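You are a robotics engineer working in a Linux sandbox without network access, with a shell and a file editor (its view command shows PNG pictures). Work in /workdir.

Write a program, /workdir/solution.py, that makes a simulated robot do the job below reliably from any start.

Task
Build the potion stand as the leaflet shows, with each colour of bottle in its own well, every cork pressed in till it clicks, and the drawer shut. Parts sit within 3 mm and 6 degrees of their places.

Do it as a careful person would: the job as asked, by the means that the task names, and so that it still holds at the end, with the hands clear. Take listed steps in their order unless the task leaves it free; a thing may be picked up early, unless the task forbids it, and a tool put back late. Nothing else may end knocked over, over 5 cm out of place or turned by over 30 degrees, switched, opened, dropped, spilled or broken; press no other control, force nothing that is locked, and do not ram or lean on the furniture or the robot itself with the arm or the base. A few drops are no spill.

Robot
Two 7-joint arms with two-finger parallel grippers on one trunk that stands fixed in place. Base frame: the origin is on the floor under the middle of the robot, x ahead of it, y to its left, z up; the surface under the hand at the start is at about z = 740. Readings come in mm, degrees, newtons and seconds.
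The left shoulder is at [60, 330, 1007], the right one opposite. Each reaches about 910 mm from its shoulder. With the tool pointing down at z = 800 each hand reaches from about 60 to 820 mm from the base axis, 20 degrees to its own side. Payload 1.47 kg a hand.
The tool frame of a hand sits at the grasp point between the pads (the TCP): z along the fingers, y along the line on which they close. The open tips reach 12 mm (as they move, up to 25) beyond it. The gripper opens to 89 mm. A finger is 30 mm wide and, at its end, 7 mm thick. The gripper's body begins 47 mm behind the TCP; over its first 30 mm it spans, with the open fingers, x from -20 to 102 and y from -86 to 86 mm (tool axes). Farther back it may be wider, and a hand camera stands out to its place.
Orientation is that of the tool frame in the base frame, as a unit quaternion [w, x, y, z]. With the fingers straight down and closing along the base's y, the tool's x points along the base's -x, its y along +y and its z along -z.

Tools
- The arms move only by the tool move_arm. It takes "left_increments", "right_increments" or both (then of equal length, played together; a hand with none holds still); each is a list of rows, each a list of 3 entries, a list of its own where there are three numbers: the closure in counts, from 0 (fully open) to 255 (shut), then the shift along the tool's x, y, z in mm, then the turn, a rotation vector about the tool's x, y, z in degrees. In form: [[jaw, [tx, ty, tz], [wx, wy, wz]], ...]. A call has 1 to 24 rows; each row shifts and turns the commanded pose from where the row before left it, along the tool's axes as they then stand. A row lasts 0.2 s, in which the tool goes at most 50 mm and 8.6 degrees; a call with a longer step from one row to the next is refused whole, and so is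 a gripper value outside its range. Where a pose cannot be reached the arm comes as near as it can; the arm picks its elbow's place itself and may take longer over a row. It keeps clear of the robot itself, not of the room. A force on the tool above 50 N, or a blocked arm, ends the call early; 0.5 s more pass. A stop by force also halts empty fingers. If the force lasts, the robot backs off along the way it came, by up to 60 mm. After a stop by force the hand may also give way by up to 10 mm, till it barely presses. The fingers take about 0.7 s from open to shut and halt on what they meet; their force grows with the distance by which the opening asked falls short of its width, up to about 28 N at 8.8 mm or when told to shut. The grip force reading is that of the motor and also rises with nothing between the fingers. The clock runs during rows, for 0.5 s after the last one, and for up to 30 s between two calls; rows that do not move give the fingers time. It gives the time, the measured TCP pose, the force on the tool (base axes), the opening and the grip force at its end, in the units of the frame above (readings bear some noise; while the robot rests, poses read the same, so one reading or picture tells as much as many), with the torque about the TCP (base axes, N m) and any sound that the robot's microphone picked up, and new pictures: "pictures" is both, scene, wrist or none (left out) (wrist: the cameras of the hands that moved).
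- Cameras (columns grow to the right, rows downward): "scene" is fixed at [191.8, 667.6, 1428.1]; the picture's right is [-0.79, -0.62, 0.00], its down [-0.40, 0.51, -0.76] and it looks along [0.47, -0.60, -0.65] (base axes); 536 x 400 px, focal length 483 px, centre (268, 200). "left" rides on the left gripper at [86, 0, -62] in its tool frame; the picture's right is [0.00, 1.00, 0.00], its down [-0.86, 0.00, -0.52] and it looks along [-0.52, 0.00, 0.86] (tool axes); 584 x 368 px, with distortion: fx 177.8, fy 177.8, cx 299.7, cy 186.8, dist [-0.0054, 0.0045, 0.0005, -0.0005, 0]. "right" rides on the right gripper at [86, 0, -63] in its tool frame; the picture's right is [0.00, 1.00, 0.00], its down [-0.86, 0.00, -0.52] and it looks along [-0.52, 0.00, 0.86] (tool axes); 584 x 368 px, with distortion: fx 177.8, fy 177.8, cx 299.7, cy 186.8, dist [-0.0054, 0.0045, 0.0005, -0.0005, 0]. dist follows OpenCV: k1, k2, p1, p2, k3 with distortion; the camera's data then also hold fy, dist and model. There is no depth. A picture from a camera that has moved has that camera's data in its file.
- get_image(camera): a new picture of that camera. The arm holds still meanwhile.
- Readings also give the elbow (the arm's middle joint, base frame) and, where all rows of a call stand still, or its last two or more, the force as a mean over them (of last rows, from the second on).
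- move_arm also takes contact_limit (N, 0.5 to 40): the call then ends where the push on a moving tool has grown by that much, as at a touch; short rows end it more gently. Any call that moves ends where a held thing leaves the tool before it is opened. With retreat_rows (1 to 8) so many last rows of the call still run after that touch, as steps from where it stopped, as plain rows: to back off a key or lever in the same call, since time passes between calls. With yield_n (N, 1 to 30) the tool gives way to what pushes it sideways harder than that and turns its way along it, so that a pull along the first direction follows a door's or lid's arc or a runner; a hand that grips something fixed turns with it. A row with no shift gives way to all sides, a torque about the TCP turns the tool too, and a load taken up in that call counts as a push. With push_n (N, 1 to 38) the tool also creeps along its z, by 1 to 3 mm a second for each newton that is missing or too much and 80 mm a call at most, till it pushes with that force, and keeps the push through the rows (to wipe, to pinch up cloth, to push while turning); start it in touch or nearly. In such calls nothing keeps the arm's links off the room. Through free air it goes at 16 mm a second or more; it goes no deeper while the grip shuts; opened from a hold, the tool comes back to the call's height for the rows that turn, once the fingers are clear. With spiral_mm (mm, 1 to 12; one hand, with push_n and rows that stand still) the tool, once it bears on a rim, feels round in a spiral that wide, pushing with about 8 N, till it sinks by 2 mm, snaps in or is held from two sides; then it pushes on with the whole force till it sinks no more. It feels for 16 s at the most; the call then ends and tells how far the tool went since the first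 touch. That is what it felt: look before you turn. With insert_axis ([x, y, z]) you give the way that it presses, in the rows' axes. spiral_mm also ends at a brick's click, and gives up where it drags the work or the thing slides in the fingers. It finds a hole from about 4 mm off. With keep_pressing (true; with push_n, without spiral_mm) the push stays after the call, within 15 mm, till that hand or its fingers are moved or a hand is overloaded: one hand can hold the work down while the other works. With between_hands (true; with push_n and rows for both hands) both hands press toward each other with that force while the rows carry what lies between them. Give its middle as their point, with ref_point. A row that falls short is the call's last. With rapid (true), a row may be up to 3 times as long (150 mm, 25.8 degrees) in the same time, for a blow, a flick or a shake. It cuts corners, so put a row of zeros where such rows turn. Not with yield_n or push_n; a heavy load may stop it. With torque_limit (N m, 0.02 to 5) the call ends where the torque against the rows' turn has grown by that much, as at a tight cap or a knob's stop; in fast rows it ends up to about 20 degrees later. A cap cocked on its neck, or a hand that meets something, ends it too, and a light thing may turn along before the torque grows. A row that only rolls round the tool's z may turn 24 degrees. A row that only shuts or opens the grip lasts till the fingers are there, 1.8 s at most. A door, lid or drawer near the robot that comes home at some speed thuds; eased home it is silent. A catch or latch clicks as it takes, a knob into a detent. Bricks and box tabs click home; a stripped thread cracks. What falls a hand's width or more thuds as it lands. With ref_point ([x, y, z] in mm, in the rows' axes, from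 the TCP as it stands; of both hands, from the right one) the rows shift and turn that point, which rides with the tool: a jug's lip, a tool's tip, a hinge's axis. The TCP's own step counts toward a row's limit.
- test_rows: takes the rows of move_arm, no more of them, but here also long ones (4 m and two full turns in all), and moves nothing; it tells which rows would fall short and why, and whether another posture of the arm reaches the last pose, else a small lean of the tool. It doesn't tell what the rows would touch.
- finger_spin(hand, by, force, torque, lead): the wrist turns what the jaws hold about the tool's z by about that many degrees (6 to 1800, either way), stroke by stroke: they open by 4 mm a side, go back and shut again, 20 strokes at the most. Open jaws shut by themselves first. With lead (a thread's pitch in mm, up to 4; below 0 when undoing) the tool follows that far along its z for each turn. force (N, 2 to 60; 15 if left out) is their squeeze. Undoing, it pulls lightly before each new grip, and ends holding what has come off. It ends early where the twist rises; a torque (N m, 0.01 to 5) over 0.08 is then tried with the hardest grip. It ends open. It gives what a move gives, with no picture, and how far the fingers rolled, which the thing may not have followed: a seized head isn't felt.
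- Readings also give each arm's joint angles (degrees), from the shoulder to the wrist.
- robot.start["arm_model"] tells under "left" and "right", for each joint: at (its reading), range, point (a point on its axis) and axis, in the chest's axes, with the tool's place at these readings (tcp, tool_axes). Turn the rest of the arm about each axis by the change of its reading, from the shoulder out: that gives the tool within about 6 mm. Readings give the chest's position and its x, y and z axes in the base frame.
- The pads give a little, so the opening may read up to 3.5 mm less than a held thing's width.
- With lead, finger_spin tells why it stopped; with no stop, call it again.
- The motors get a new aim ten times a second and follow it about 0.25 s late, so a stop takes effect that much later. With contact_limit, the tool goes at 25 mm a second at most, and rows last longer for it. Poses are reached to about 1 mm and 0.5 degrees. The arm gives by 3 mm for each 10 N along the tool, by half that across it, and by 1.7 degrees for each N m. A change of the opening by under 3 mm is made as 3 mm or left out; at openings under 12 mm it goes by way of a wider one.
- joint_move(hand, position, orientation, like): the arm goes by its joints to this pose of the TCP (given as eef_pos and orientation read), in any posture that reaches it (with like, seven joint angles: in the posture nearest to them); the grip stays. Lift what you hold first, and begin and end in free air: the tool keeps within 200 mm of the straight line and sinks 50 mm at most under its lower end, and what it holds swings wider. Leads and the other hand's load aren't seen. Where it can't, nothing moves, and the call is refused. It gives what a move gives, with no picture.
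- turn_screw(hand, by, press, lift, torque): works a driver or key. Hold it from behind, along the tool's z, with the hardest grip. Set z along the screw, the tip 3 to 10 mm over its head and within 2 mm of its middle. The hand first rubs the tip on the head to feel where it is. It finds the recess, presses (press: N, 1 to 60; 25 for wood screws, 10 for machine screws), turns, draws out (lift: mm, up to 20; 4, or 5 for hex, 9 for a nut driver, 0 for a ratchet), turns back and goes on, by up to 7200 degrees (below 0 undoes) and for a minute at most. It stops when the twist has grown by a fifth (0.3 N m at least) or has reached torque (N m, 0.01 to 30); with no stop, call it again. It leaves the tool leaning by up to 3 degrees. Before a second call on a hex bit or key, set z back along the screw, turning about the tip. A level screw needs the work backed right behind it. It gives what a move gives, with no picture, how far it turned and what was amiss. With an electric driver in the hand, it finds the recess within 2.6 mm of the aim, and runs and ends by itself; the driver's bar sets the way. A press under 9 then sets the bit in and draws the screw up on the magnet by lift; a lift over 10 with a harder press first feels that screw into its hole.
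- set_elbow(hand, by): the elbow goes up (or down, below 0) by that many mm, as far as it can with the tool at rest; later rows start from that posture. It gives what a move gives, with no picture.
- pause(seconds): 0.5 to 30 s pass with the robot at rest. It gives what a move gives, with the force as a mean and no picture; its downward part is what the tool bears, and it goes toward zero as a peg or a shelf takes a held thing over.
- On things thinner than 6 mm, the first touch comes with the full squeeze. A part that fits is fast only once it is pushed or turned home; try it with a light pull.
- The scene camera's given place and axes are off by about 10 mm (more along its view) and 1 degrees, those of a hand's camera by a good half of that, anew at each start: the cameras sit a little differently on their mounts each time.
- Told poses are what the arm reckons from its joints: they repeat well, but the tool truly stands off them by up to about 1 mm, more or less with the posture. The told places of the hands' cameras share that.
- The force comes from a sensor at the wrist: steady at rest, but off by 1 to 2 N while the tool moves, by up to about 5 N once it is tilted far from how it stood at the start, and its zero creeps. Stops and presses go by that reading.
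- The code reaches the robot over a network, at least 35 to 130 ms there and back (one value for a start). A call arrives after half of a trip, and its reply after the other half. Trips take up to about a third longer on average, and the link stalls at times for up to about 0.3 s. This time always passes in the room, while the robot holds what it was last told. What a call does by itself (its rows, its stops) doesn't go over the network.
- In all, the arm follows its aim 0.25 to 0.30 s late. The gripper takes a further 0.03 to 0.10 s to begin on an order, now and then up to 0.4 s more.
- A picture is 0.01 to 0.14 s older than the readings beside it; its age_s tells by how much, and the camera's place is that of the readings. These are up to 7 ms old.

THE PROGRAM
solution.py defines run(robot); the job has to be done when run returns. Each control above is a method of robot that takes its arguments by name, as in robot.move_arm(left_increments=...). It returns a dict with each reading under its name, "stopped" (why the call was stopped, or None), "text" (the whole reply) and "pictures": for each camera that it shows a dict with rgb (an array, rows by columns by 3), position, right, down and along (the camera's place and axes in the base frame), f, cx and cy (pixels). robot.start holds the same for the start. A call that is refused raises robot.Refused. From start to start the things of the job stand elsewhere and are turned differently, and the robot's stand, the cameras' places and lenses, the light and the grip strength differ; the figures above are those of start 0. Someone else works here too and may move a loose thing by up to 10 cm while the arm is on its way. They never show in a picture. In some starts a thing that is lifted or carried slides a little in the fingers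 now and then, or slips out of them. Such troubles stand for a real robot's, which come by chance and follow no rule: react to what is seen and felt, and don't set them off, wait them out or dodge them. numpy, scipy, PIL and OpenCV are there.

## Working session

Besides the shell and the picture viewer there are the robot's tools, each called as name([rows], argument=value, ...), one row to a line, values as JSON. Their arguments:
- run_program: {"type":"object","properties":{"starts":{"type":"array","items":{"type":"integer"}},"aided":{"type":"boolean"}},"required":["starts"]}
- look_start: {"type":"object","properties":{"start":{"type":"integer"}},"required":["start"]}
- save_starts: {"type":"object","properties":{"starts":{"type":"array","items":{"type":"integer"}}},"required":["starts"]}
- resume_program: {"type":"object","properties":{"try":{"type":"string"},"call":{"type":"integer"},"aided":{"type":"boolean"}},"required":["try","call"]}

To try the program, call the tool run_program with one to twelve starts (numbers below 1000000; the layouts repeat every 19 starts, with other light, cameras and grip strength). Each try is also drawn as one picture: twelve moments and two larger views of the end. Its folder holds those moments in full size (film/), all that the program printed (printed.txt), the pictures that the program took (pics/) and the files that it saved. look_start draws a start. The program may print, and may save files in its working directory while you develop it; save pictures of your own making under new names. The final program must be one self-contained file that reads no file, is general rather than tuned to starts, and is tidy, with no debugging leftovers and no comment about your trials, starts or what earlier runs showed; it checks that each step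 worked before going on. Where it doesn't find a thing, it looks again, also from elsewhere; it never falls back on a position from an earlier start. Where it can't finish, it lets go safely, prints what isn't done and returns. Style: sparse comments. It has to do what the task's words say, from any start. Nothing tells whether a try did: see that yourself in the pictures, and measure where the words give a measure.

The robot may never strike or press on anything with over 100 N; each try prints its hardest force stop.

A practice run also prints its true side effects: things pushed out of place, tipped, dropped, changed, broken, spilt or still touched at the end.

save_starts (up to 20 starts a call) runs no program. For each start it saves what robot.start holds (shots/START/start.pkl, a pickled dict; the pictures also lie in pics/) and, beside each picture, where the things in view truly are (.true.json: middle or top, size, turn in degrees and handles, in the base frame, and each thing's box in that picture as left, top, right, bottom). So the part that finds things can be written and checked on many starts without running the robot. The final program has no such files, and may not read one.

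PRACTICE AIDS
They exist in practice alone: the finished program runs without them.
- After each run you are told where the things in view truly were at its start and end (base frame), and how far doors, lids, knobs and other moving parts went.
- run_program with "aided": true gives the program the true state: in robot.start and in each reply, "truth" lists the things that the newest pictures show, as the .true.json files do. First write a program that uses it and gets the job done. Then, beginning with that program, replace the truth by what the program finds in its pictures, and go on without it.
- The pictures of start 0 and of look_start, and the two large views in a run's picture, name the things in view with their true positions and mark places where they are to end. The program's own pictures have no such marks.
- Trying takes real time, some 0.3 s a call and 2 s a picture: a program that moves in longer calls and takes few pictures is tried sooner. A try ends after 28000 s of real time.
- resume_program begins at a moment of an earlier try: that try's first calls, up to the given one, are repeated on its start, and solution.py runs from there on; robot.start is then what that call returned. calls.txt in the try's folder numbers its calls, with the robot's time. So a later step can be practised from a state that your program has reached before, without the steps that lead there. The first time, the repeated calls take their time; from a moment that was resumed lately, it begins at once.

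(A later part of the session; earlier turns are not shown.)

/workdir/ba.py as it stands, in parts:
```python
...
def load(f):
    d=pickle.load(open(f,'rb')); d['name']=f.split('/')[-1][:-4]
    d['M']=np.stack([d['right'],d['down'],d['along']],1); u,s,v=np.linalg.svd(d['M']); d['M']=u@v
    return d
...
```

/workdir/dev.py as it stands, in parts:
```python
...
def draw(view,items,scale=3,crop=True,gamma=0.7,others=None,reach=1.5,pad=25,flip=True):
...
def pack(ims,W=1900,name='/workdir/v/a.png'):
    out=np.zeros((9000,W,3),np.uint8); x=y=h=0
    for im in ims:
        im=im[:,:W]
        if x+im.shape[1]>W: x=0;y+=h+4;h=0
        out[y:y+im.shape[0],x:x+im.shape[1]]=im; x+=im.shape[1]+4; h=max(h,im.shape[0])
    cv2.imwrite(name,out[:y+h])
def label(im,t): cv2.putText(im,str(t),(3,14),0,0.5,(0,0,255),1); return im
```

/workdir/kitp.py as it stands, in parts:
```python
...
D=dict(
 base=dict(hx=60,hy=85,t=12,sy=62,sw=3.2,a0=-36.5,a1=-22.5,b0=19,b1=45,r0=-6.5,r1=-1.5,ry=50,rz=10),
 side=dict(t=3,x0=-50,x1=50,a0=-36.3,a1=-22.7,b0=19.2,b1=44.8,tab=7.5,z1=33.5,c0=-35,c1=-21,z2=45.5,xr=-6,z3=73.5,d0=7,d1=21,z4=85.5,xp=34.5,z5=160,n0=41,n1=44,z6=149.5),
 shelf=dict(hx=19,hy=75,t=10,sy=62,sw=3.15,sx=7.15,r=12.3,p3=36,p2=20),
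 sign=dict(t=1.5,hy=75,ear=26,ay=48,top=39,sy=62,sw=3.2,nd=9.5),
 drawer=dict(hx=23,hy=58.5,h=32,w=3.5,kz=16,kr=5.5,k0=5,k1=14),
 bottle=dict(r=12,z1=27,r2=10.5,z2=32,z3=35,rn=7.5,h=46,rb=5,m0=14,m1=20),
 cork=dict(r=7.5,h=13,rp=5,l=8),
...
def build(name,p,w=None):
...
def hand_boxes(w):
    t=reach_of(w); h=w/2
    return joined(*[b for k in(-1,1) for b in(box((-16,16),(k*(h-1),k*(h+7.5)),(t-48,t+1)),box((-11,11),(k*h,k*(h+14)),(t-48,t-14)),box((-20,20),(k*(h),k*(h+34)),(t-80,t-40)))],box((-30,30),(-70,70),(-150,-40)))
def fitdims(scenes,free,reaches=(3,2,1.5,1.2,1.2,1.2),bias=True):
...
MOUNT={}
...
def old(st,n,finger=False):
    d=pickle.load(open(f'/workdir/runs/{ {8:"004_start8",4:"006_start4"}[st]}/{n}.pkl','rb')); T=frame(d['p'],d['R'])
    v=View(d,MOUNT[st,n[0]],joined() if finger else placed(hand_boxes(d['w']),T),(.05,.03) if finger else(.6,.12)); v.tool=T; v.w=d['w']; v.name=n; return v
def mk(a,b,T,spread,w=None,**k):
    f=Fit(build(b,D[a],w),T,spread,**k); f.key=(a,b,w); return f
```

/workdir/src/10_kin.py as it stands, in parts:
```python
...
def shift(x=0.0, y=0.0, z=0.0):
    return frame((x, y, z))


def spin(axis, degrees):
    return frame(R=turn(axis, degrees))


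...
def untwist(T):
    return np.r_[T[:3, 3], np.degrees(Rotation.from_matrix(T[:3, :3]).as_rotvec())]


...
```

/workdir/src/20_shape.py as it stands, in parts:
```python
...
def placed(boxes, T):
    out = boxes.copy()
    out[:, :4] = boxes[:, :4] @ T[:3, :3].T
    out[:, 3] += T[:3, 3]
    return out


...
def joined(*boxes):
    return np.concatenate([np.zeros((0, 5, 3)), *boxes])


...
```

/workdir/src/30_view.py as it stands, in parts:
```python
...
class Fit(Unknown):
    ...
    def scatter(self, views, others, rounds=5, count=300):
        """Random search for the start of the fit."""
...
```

View /workdir/v/a.png

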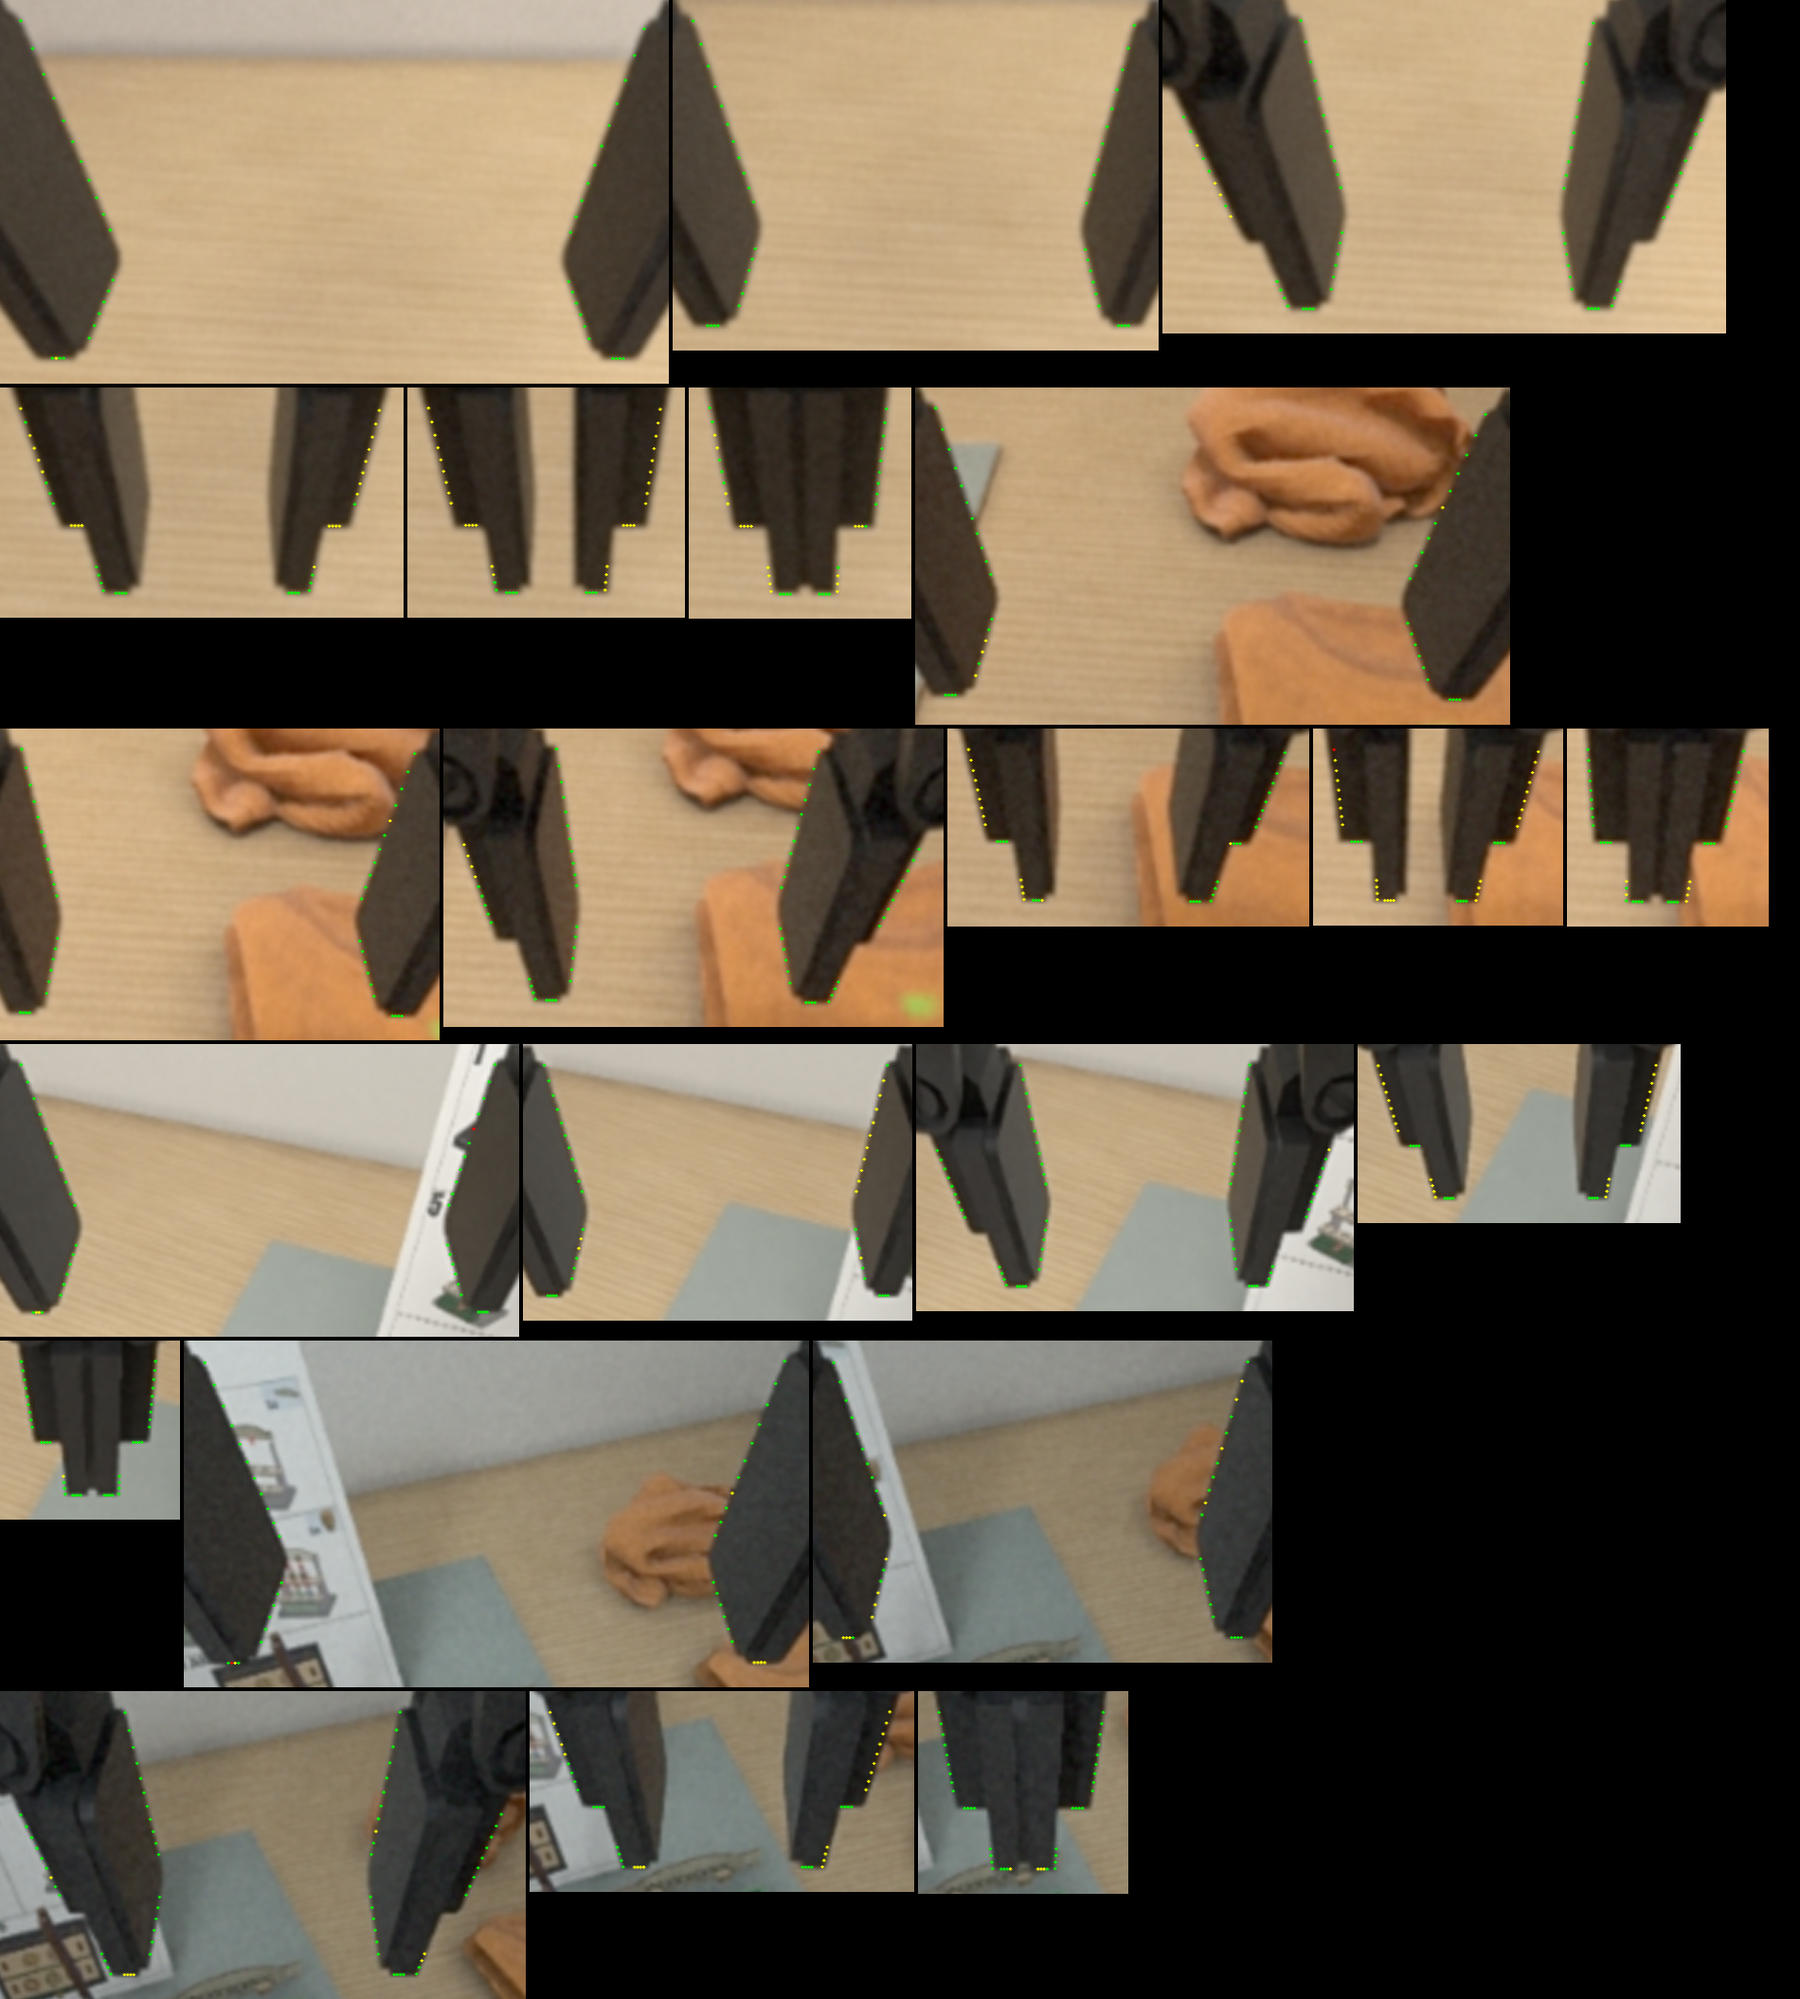

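```bash
cd /workdir && cat > f2.py <<'E'
from kitp import *
FLAT=[1.5,1.5,.3,.1,.1,1]; LOOSE=[1.5,1.5,.5,1.5,1.5,1]
def at(x,y,z,yaw=0): return shift(x,y,z)@spin('z',yaw)
sc=[]
for st,ns in((8,[0,60,120,180,230,255]),(4,[89,68,47,26,0])):
  for h in'LR':
    for n in ns:
        v=old(st,f'{h}f{n}',True); sc.append(([v],[mk('finger','finger',v.tool,[1e-3]*6,v.w)]))
fitdims(sc,['finger'],(4,3,2,1.5,1.2,1.2),bias=False)
def holder(T): return box((-57,57),(-9.5,9.5),(-8,13),T)
def kit(B,yaw,dr):
    S=at(*B,758,yaw)
    F=dict(base=mk('base','base',S,FLAT),l=mk('side','side',S@shift(30,135,-4.5),LOOSE),r=mk('side','side',S@shift(30,-135,-4.5),LOOSE),
      s3=mk('shelf','shelf3',S@shift(-145,-260,-3),FLAT),s2=mk('shelf','shelf2',S@shift(-70,-260,-3),FLAT),sign=mk('sign','sign',S@shift(80,-255,-12),LOOSE),
      dr=mk('drawer','drawer',at(dr[0],dr[1],746,dr[2]+90)@shift(7,0,0),FLAT))
    ex=joined(holder(F['l'].pose),holder(F['r'].pose),*[box((-9,9),(y-8,y+8),(0,11),F['sign'].pose) for y in(-36,36)])
    return F,ex
F8,e8=kit((440,-63),1,(308,-152,84)); F4,e4=kit((632,23),0,(638,-232,-90))
for i,(x,y,z) in enumerate([(242,137,746),(291,129,746),(354,312,740),(477,197,746)]): F8[f'b{i}']=mk('bottle','bottle',at(x,y,z),[1.5,1.5,.3,.1,.1,.01])
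F8['b4']=mk('bottle','bottle',at(254,324,752,180)@spin('y',90)@shift(0,0,-23),[1.5,1.5,1,.01,2,2])
for i,(x,y,a) in enumerate([(372,48,-95),(406,226,163),(485,274,-89),(528,260,-41)]): F8[f'c{i}']=mk('cork','cork',at(x,y,753.5,a)@spin('y',90)@shift(0,0,-2.5),[1.5,1.5,.3,1,1,3])
V8=[old(8,n) for n in 'Lb0 Lb1 Lb2 Lb3 Lb4 Lb5 Lb6 Rb0 Rb1 Rb2 Rb3 Rb4 Rb5 Rb6 Lbase0 Lbase1 Lbase2 Lbase3 Lside0 Lside1 Lside2 Lsm0 Lsm1 Lsm2 Lsm3 Lsm4 Lsm5 Rsm0 Rsm1 Rsm2 Rsm3 Rsm4'.split()]
V4=[old(4,n) for n in 'Lb0 Lb1 Lb2 Lb3 Lb4 Lb5 Lb6 Rb0 Rb1 Rb2 Rb3 Rb4 Rb5 Rb6 Rd0 Rd1 Rd2 Rd3'.split()]
for v in V8: v.extra=e8
for v in V4: v.extra=e4
sc+=[(V8,list(F8.values())),(V4,list(F4.values()))]
H=old(4,'Ls0').tool
t=time.time()
fitdims(sc,[],(3,2),bias=False)
fitdims(sc,list(D),(2,1.5,1.2,1.2),bias=len(sys.argv)>1); print(time.time()-t)
for k,u in MOUNT.items(): print(k,u.x,u.x-u.mean)
for F in F8,F4:
    for k,f in F.items(): print(k,f.x,round(f.support,2),round(f.seen),untwist(inv(F['base'].pose)@f.pose))
print(np.std([v.wobble.x for v in V8+V4],0))
pickle.dump(dict(D=D,poses={(st,k):(f.key,f.pose) for st,F in((8,F8),(4,F4)) for k,f in F.items()},mount={k:u.x for k,u in MOUNT.items()},wob={(st,v.name):v.wobble.x for st,V in((8,V8),(4,V4)) for v in V}),open('dims.pkl','wb'))
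E
cat > f3.py <<'E'
from kitp import *
d=pickle.load(open('dims.pkl','rb')); D.update(d['D'])
for k,x in d['mount'].items(): MOUNT[k].x=x
ims=[]
for a in sys.argv[1:]:
    st,n,ks,*s=a.split(':'); st=int(st); v=old(st,n); v.wobble.x=d['wob'][st,n]
    ims.append(label(draw(v,[(build(key[1],D[key[0]]),T) for key,T in[d['poses'][st,k] for k in ks.split(',')]],int(s[0]) if s else 3,pad=8),n))
pack(ims)
E
python f2.py && python f3.py 8:Lbase1:base 8:Lbase2:l 8:Rsm0:s3 8:Rsm4:sign 4:Rd0:dr,s2 8:Lsm1:b3:6 8:Lsm3:c1:6 8:Lsm4:b4:5
```

```text
finger a1=15.76(0.56) y1=0.22(0.08) y2=0.22(0.10) z2=-0.87(0.61) x3=14.33(0.70) z3=-1.58(0.78) x4=16.93(0.61) y4=6.14(0.13) x5=10.11(0.54) y5=12.52(0.06) x6=8.56(0.93) z6=-12.91(0.93)
bias 0.0 rms 0.181
bias -0.0 rms 0.284
base hx=60.02(0.03) hy=85.04(0.04) t=13.26(0.05) sy=62.04(0.04) sw=3.31(0.02) a0=-37.36(0.07) a1=-22.61(0.07) b0=18.78(0.09) b1=45.34(0.10) r0=-6.11(0.06) r1=-3.32(0.05) ry=49.15(0.16) rz=7.10(0.08)
side t=2.84(0.01) x0=-49.68(0.40) x1=49.85(0.40) a0=-36.30(1.50) a1=-22.70(1.50) b0=19.20(1.50) b1=44.80(1.50) tab=7.50(1.50) z1=33.17(0.25) c0=-34.69(0.40) c1=-21.01(0.40) z2=45.25(0.25) xr=-5.59(0.40) z3=73.27(0.25) d0=7.37(0.41) d1=20.85(0.41) z4=85.33(0.25) xp=35.32(0.40) z5=159.40(0.26) n0=40.68(0.41) n1=44.53(0.41) z6=147.31(0.28)
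shelf hx=19.11(0.01) hy=75.04(0.04) t=9.26(0.05) sy=61.92(0.04) sw=3.13(0.03) sx=7.18(0.04) r=12.31(0.01) p3=35.92(0.04) p2=19.96(0.03)
sign t=1.51(0.02) hy=74.86(0.07) ear=25.94(0.10) ay=53.38(0.21) top=40.21(0.13) sy=61.93(0.07) sw=3.41(0.05) nd=9.88(0.15)
drawer hx=22.89(0.02) hy=58.15(0.04) h=31.63(0.06) w=3.83(0.02) kz=16.26(0.11) kr=6.21(0.06) k0=5.59(0.06) k1=13.59(0.08)
bottle r=11.57(0.03) z1=26.42(0.46) r2=10.81(0.18) z2=29.48(0.38) z3=33.97(0.20) rn=7.60(0.03) h=44.82(0.08) rb=4.73(0.04) m0=15.40(0.08) m1=20.97(0.08)
cork r=7.27(0.04) h=13.12(0.11) rp=6.62(0.05) l=7.07(0.09)
finger a1=15.26(0.26) y1=0.24(0.08) y2=0.18(0.10) z2=-0.79(0.25) x3=15.27(0.55) z3=-1.83(0.62) x4=17.79(0.38) y4=6.04(0.12) x5=10.70(0.22) y5=12.50(0.06) x6=8.11(0.82) z6=-11.71(0.78)
bias -0.0 rms 0.173
45.87562131881714
(8, 'L') [-3.14 -3.32 13.47 -0.41 -0.94  0.34] [-0.25 -0.34  0.05  0.01  0.04  0.07]
(8, 'R') [ 6.75  3.45  3.82 -0.31 -0.33 -0.34] [ 0.17  0.9  -1.    0.06  0.    0.03]
(4, 'L') [-4.1  -1.94 -8.33 -0.77 -0.07  0.16] [-0.97 -0.85  0.98  0.03 -0.01  0.06]
(4, 'R') [-1.58  5.43  7.5   0.    0.08  0.1 ] [ 0.02 -0.09 -0.35  0.03 -0.04  0.05]
base [ 0.46 -0.27  0.93 -0.03  0.11 -0.14] 0.8 5515 [0. 0. 0. 0. 0. 0.]
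l [ 0.62 -0.23 -0.14 -0.    0.04 -0.08] 0.79 3546 [ 29.84 135.11  -5.45   0.03  -0.07   0.06]
r [-0.01 -0.45 -0.13 -0.12 -0.03 -0.27] 0.8 3111 [  29.87 -135.1    -5.57   -0.09   -0.13   -0.13]
s3 [ 0.01  0.3   0.12 -0.11  0.01 -0.11] 0.85 2504 [-144.79 -259.78   -4.21   -0.08   -0.1     0.03]
s2 [-0.15  0.1   0.17 -0.12 -0.06 -0.14] 0.86 3002 [ -69.95 -259.8    -4.02   -0.1    -0.17   -0.  ]
sign [-0.24 -0.39 -0.44 -0.14  0.06 -0.2 ] 0.69 1747 [  79.95 -254.91  -13.34   -0.12   -0.05   -0.06]
dr [ 0.75 -0.04 -0.61 -0.01  0.13  0.16] 0.76 3170 [-139.94  -85.94  -13.84    0.03   -0.03  173.3 ]
b0 [ 0.16 -0.13  0.16 -0.    0.02 -0.  ] 0.68 546 [-195.24  203.09  -13.05    0.03   -0.09   -0.86]
b1 [ 0.36 -0.34  0.19 -0.03  0.05 -0.  ] 0.76 884 [-146.18  194.15  -12.92   -0.     -0.06   -0.86]
b2 [ 0.58 -0.01  0.3  -0.02 -0.02  0.  ] 0.71 686 [-80.2  376.51 -18.6    0.01  -0.13  -0.86]
b3 [ 0.39  0.56  0.38  0.04 -0.02 -0.  ] 0.75 1213 [ 40.86 260.25 -12.35   0.06  -0.13  -0.86]
b4 [ 0.76  0.27 -0.37  0.    1.67 -1.16] 0.24 362 [-156.85  389.93   -7.42 -124.51    2.17  127.95]
c0 [ 0.4   0.3  -0.5   1.29 -0.18 -3.13] 0.42 732 [-66.11 115.06  -6.01  76.98  65.6  -75.04]
c1 [ 1.48 -0.39 -0.35 -0.25 -0.81  2.52] 0.43 538 [ -26.25  288.57   -5.69 -120.11   16.14  118.14]
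c2 [ 0.49  1.28 -0.25  0.21  0.01 -0.64] 0.44 622 [ 50.11 340.33  -5.42  69.87  69.14 -69.46]
c3 [-0.04  1.16 -0.57  0.29  0.38 -0.77] 0.38 539 [ 90.51 324.74  -5.67  33.53  85.82 -33.2 ]
base [ 0.95 -0.87  1.04 -0.1   0.01  0.04] 0.87 3145 [0. 0. 0. 0. 0. 0.]
l [ 0.72 -0.81 -0.23 -0.07 -0.09 -0.16] 0.82 1453 [ 29.87 135.05  -5.53   0.03  -0.1   -0.2 ]
r [ 0.82 -0.78  0.09  0.01 -0.06  0.07] 0.86 2232 [  29.77 -134.92   -5.68    0.11   -0.07    0.03]
s3 [ 1.32 -1.   -0.12 -0.05 -0.02  0.03] 0.91 1629 [-144.82 -260.02   -4.64    0.04   -0.03   -0.01]
s2 [ 1.34 -0.83  0.13 -0.03 -0.08  0.07] 0.92 2068 [ -69.79 -259.91   -4.38    0.06   -0.09    0.03]
sign [ 0.99 -0.58 -0.1  -0.07  0.15  0.03] 0.8 1625 [  79.86 -254.75  -13.56    0.03    0.13   -0.01]
dr [ 0.23 -0.73 -0.21 -0.05 -0.1   0.05] 0.82 3088 [  12.1  -254.85  -13.69    0.05   -0.11    0.01]
[0.38 0.27 0.31 0.06 0.06 0.04]
```

View /workdir/v/a.png

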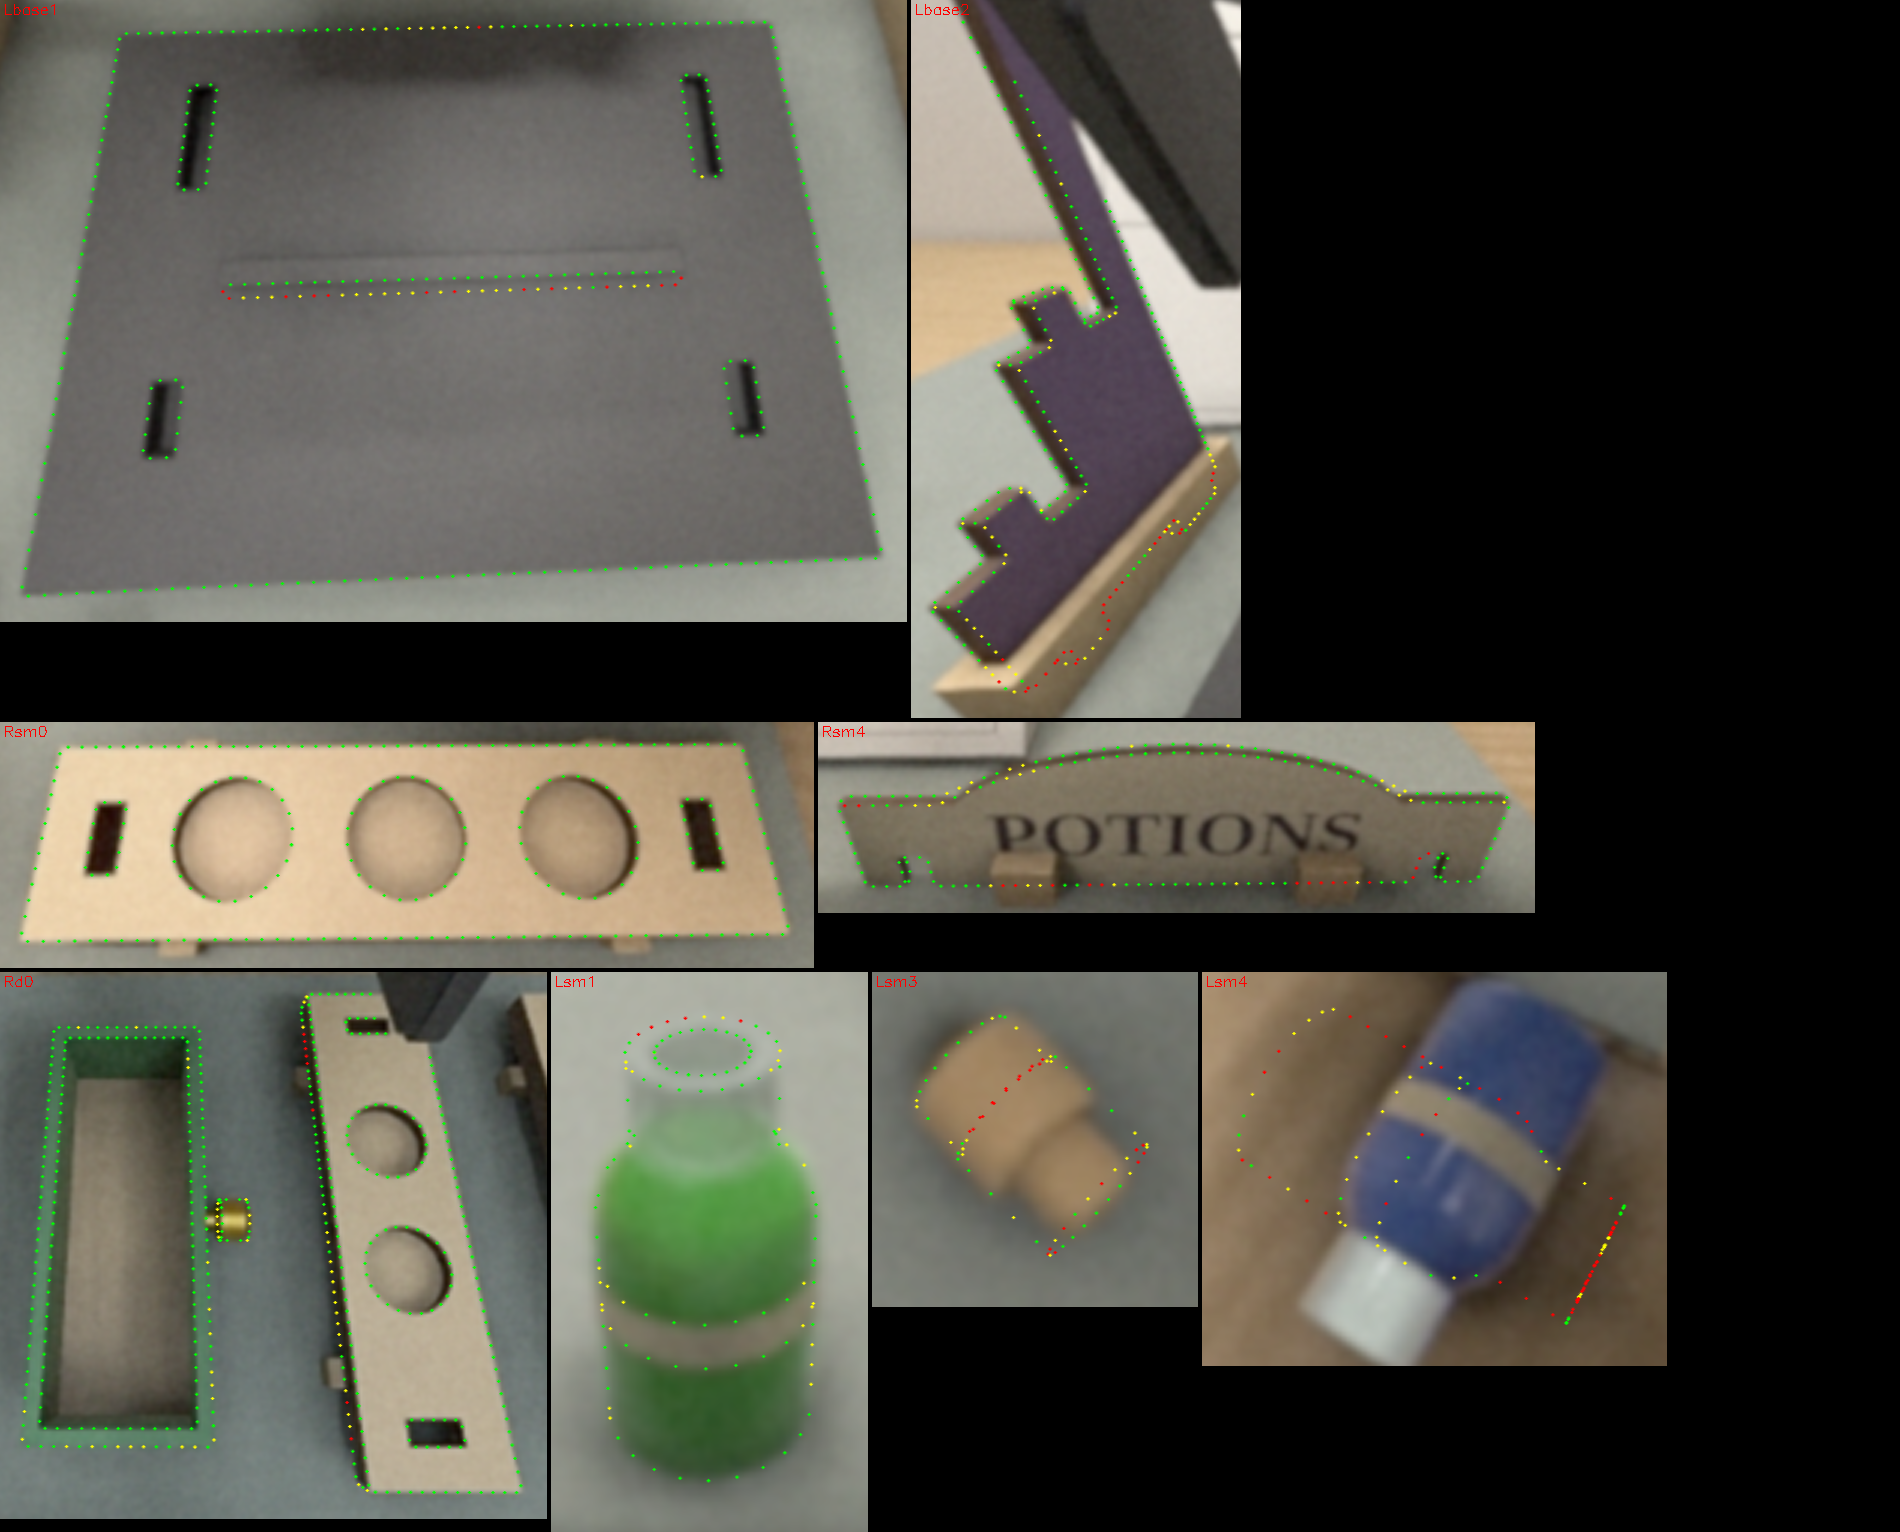

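```bash
cd /workdir && python - <<'E'
s=open('f2.py').read()
s=s.replace("S=at(*B,758,yaw)","S=at(*B,760,yaw)").replace("-4.5)","-6.5)").replace("260,-3)","260,-5)").replace("255,-12)","255,-14)")
s=s.replace("at(254,324,752,180)","at(254,324,752,90)").replace("753.5,a)","753.5,a+90)")
s=s.replace("H=old(4,'Ls0').tool","""VH=[old(4,n) for n in 'Ls0 Ls1 Ls2 Rs0 Rs1 Rs2'.split()]
for v in VH: print(v.name,v.tool[:3,3],v.w)
Hs=VH[0].tool@inv(shift(6,0,54.5)@aim(0,25)@shift(0,0,-25))
print(untwist(Hs))
for v in VH[3:]: v.blockers=joined(v.blockers,placed(hand_boxes(6),VH[0].tool))
held=mk('side','side',Hs,[2,2,2,2,2,2]); held.scatter(VH[3:],joined()); print(held.x)
sc.append((VH[3:],[held]))
""")
s+="\nprint('held',held.x,held.support); pack([draw(v,[(held.shape,held.pose)],4) for v in VH[3:]],name='v/b.png')\n"
open('f2.py','w').write(s)
s=open('kitp.py').read()
s=s.replace("t=12,sy","t=14,sy").replace("r0=-6.5,r1=-1.5,ry=50,rz=10","r0=-6.5,r1=-0.5,ry=50,rz=8").replace("a0=-36.5,a1=-22.5,b0=19,b1=45,","a0=-37.3,a1=-22.7,b0=18.7,b1=45.3,").replace("a0=-36.3,a1=-22.7,b0=19.2,b1=44.8","a0=-37,a1=-23,b0=19,b1=45").replace("z6=149.5","z6=147.5").replace("ay=48,top=39","ay=53,top=40").replace("m0=14,m1=20","m0=15.5,m1=21")
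open('kitp.py','w').write(s)
E
python f2.py b && python f3.py 8:Lbase0:base 8:Lsm0:b3:6 8:Lsm1:b3:6 8:Lsm3:c1:8  8:Lsm1:c2:8 8:Lsm0:c2:8 8:Lsm4:b4:5 8:Lsm3:b1:5 && python -c "
import cv2,numpy as np
a,b=cv2.imread('/workdir/v/a.png'),cv2.imread('/workdir/v/b.png'); cv2.imwrite('/workdir/v/a.png',np.vstack([a,b]))"
```

```text
finger a1=15.76(0.56) y1=0.22(0.08) y2=0.22(0.10) z2=-0.87(0.61) x3=14.33(0.70) z3=-1.58(0.78) x4=16.93(0.61) y4=6.14(0.13) x5=10.11(0.54) y5=12.52(0.06) x6=8.56(0.93) z6=-12.91(0.93)
bias 0.0 rms 0.181
Ls0 [658.4 158.5 830.4] 24.8
Ls1 [658.  158.  831.1] 5.9
Ls2 [597.2 156.5 921.1] 5.9
Rs0 [600.1  59.8 901.1] 88.7
Rs1 [600.3  80.3 850.1] 88.7
Rs2 [590.1  81.3 850.8] 88.7
[663.21 158.42 753.26  -0.04  -0.18  -0.36]
[-1.13  3.11  5.11 -0.68 -0.13  0.53]
bias -0.0 rms 0.276
base hx=60.02(0.03) hy=85.02(0.04) t=13.35(0.05) sy=62.00(0.04) sw=3.35(0.02) a0=-37.39(0.07) a1=-22.58(0.07) b0=18.69(0.09) b1=45.35(0.10) r0=-6.19(0.06) r1=-3.28(0.05) ry=49.17(0.15) rz=7.03(0.09)
side t=2.86(0.01) x0=-49.69(0.39) x1=49.87(0.39) a0=-37.12(1.33) a1=-23.03(1.48) b0=18.84(1.37) b1=44.99(1.22) tab=7.83(0.45) z1=33.09(0.21) c0=-34.69(0.39) c1=-20.98(0.39) z2=45.17(0.21) xr=-5.60(0.39) z3=73.18(0.21) d0=7.37(0.39) d1=20.88(0.39) z4=85.23(0.21) xp=35.30(0.39) z5=159.25(0.22) n0=40.65(0.39) n1=44.52(0.39) z6=147.15(0.25)
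shelf hx=19.07(0.01) hy=74.98(0.04) t=9.37(0.05) sy=61.90(0.04) sw=3.16(0.03) sx=7.21(0.04) r=12.34(0.01) p3=35.90(0.04) p2=19.95(0.03)
sign t=1.56(0.02) hy=74.85(0.07) ear=25.99(0.10) ay=53.71(0.22) top=40.27(0.13) sy=61.92(0.07) sw=3.41(0.05) nd=9.98(0.16)
drawer hx=22.87(0.02) hy=58.13(0.04) h=31.71(0.07) w=3.81(0.02) kz=16.28(0.12) kr=6.21(0.06) k0=5.62(0.07) k1=13.69(0.08)
bottle r=11.65(0.03) z1=25.93(0.45) r2=10.96(0.17) z2=29.20(0.37) z3=34.10(0.19) rn=7.58(0.03) h=44.79(0.08) rb=4.77(0.03) m0=15.56(0.08) m1=21.01(0.08)
cork r=7.61(0.05) h=12.01(0.09) rp=5.24(0.06) l=6.64(0.10)
finger a1=15.28(0.26) y1=0.21(0.08) y2=0.18(0.10) z2=-0.82(0.25) x3=15.18(0.54) z3=-1.82(0.62) x4=17.98(0.35) y4=5.98(0.11) x5=10.66(0.22) y5=12.53(0.06) x6=7.94(0.82) z6=-11.64(0.79)
bias -0.036 rms 0.172
42.2099506855011
(8, 'L') [-3.11 -3.27 13.5  -0.42 -0.96  0.33] [-0.22 -0.28  0.08 -0.    0.02  0.06]
(8, 'R') [ 6.79  3.54  3.78 -0.31 -0.35 -0.34] [ 0.21  0.99 -1.03  0.06 -0.02  0.03]
(4, 'L') [-4.1  -1.85 -8.41 -0.78 -0.06  0.16] [-0.97 -0.76  0.89  0.03 -0.01  0.07]
(4, 'R') [-1.59  5.54  7.41  0.01  0.09  0.11] [ 0.01  0.01 -0.44  0.04 -0.03  0.06]
base [ 0.51 -0.38 -0.91 -0.06  0.11 -0.16] 0.8 5523 [0. 0. 0. 0. 0. 0.]
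l [ 0.7  -0.38 -0.03 -0.03  0.06 -0.1 ] 0.79 3538 [ 29.82 135.09  -5.42   0.03  -0.05   0.06]
r [-0.02 -0.53  0.15 -0.15 -0.02 -0.28] 0.8 3103 [  29.85 -135.06   -5.54   -0.09   -0.13   -0.12]
s3 [ 0.04  0.31  0.23 -0.13  0.02 -0.13] 0.85 2505 [-144.73 -259.7    -4.42   -0.06   -0.09    0.03]
s2 [-0.15  0.08  0.28 -0.13 -0.07 -0.16] 0.86 3004 [ -69.92 -259.72   -4.23   -0.07   -0.18    0.  ]
sign [-0.26 -0.45 -0.27 -0.18 -0.02 -0.24] 0.69 1749 [  79.96 -254.82  -13.49   -0.12   -0.13   -0.08]
dr [ 0.84 -0.08 -0.5  -0.01  0.11  0.14] 0.76 3168 [-139.89  -85.92  -13.95    0.     -0.08  173.3 ]
b0 [ 0.33 -0.22  0.14  0.    0.02 -0.  ] 0.68 545 [-195.2   203.06  -13.1     0.07   -0.09   -0.84]
b1 [ 0.51 -0.46  0.18 -0.03  0.05 -0.  ] 0.76 883 [-146.15  194.1   -12.98    0.04   -0.06   -0.84]
b2 [ 0.76 -0.04  0.07 -0.01  0.    0.  ] 0.72 688 [-80.2  376.58 -18.76   0.06  -0.11  -0.84]
b3 [ 0.57  0.43  0.2   0.03 -0.02 -0.  ] 0.75 1206 [ 40.9  260.25 -12.53   0.09  -0.13  -0.84]
b4 [ 0.08  1.13 -0.91 -0.   -0.08 -0.32] 0.67 380 [-181.04  368.22   -7.94  -68.47   69.64   68.33]
c0 [-1.23  0.61 -0.14 -0.    0.07  4.68] 0.35 611 [-70.57 113.26  -5.74   0.95  89.96  -0.86]
c1 [ 2.65  0.   -0.15  0.61 -0.19 -5.18] 0.34 471 [-26.85 292.21  -5.47  86.54  57.21 -85.38]
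c2 [-1.72  1.16  0.54  0.02 -1.35  1.21] 0.33 658 [ 45.24 337.87  -4.6   -1.03  88.54   1.12]
c3 [-1.81  0.78  0.22  0.01 -0.02 -1.43] 0.3 574 [ 88.76 321.01  -4.85 -36.49  84.37  36.51]
base [ 0.9  -0.83 -0.4  -0.06  0.03  0.04] 0.87 3151 [0. 0. 0. 0. 0. 0.]
l [ 0.73 -0.79  0.36 -0.03 -0.13 -0.19] 0.82 1448 [ 29.93 135.02  -5.57   0.03  -0.16  -0.23]
r [ 0.81 -0.67  0.55  0.04 -0.08  0.06] 0.86 2228 [  29.81 -134.86   -5.68    0.1    -0.11    0.02]
s3 [ 1.36 -0.84  0.01 -0.03 -0.03  0.03] 0.91 1631 [-144.73 -259.9    -4.96    0.03   -0.06   -0.01]
s2 [ 1.36 -0.67  0.27 -0.01 -0.08  0.07] 0.92 2071 [ -69.73 -259.79   -4.66    0.06   -0.12    0.03]
sign [ 0.97 -0.44  0.13 -0.02  0.06  0.04] 0.8 1627 [  79.89 -254.65  -13.7     0.04    0.03   -0.  ]
dr [ 0.2  -0.59 -0.   -0.03 -0.08  0.03] 0.81 3087 [  12.12 -254.75  -13.88    0.04   -0.12   -0.01]
[0.37 0.26 0.27 0.05 0.06 0.04]
held [-0.66  4.48  4.84 -0.12 -1.24 -1.5 ] 0.1906368914540336
```

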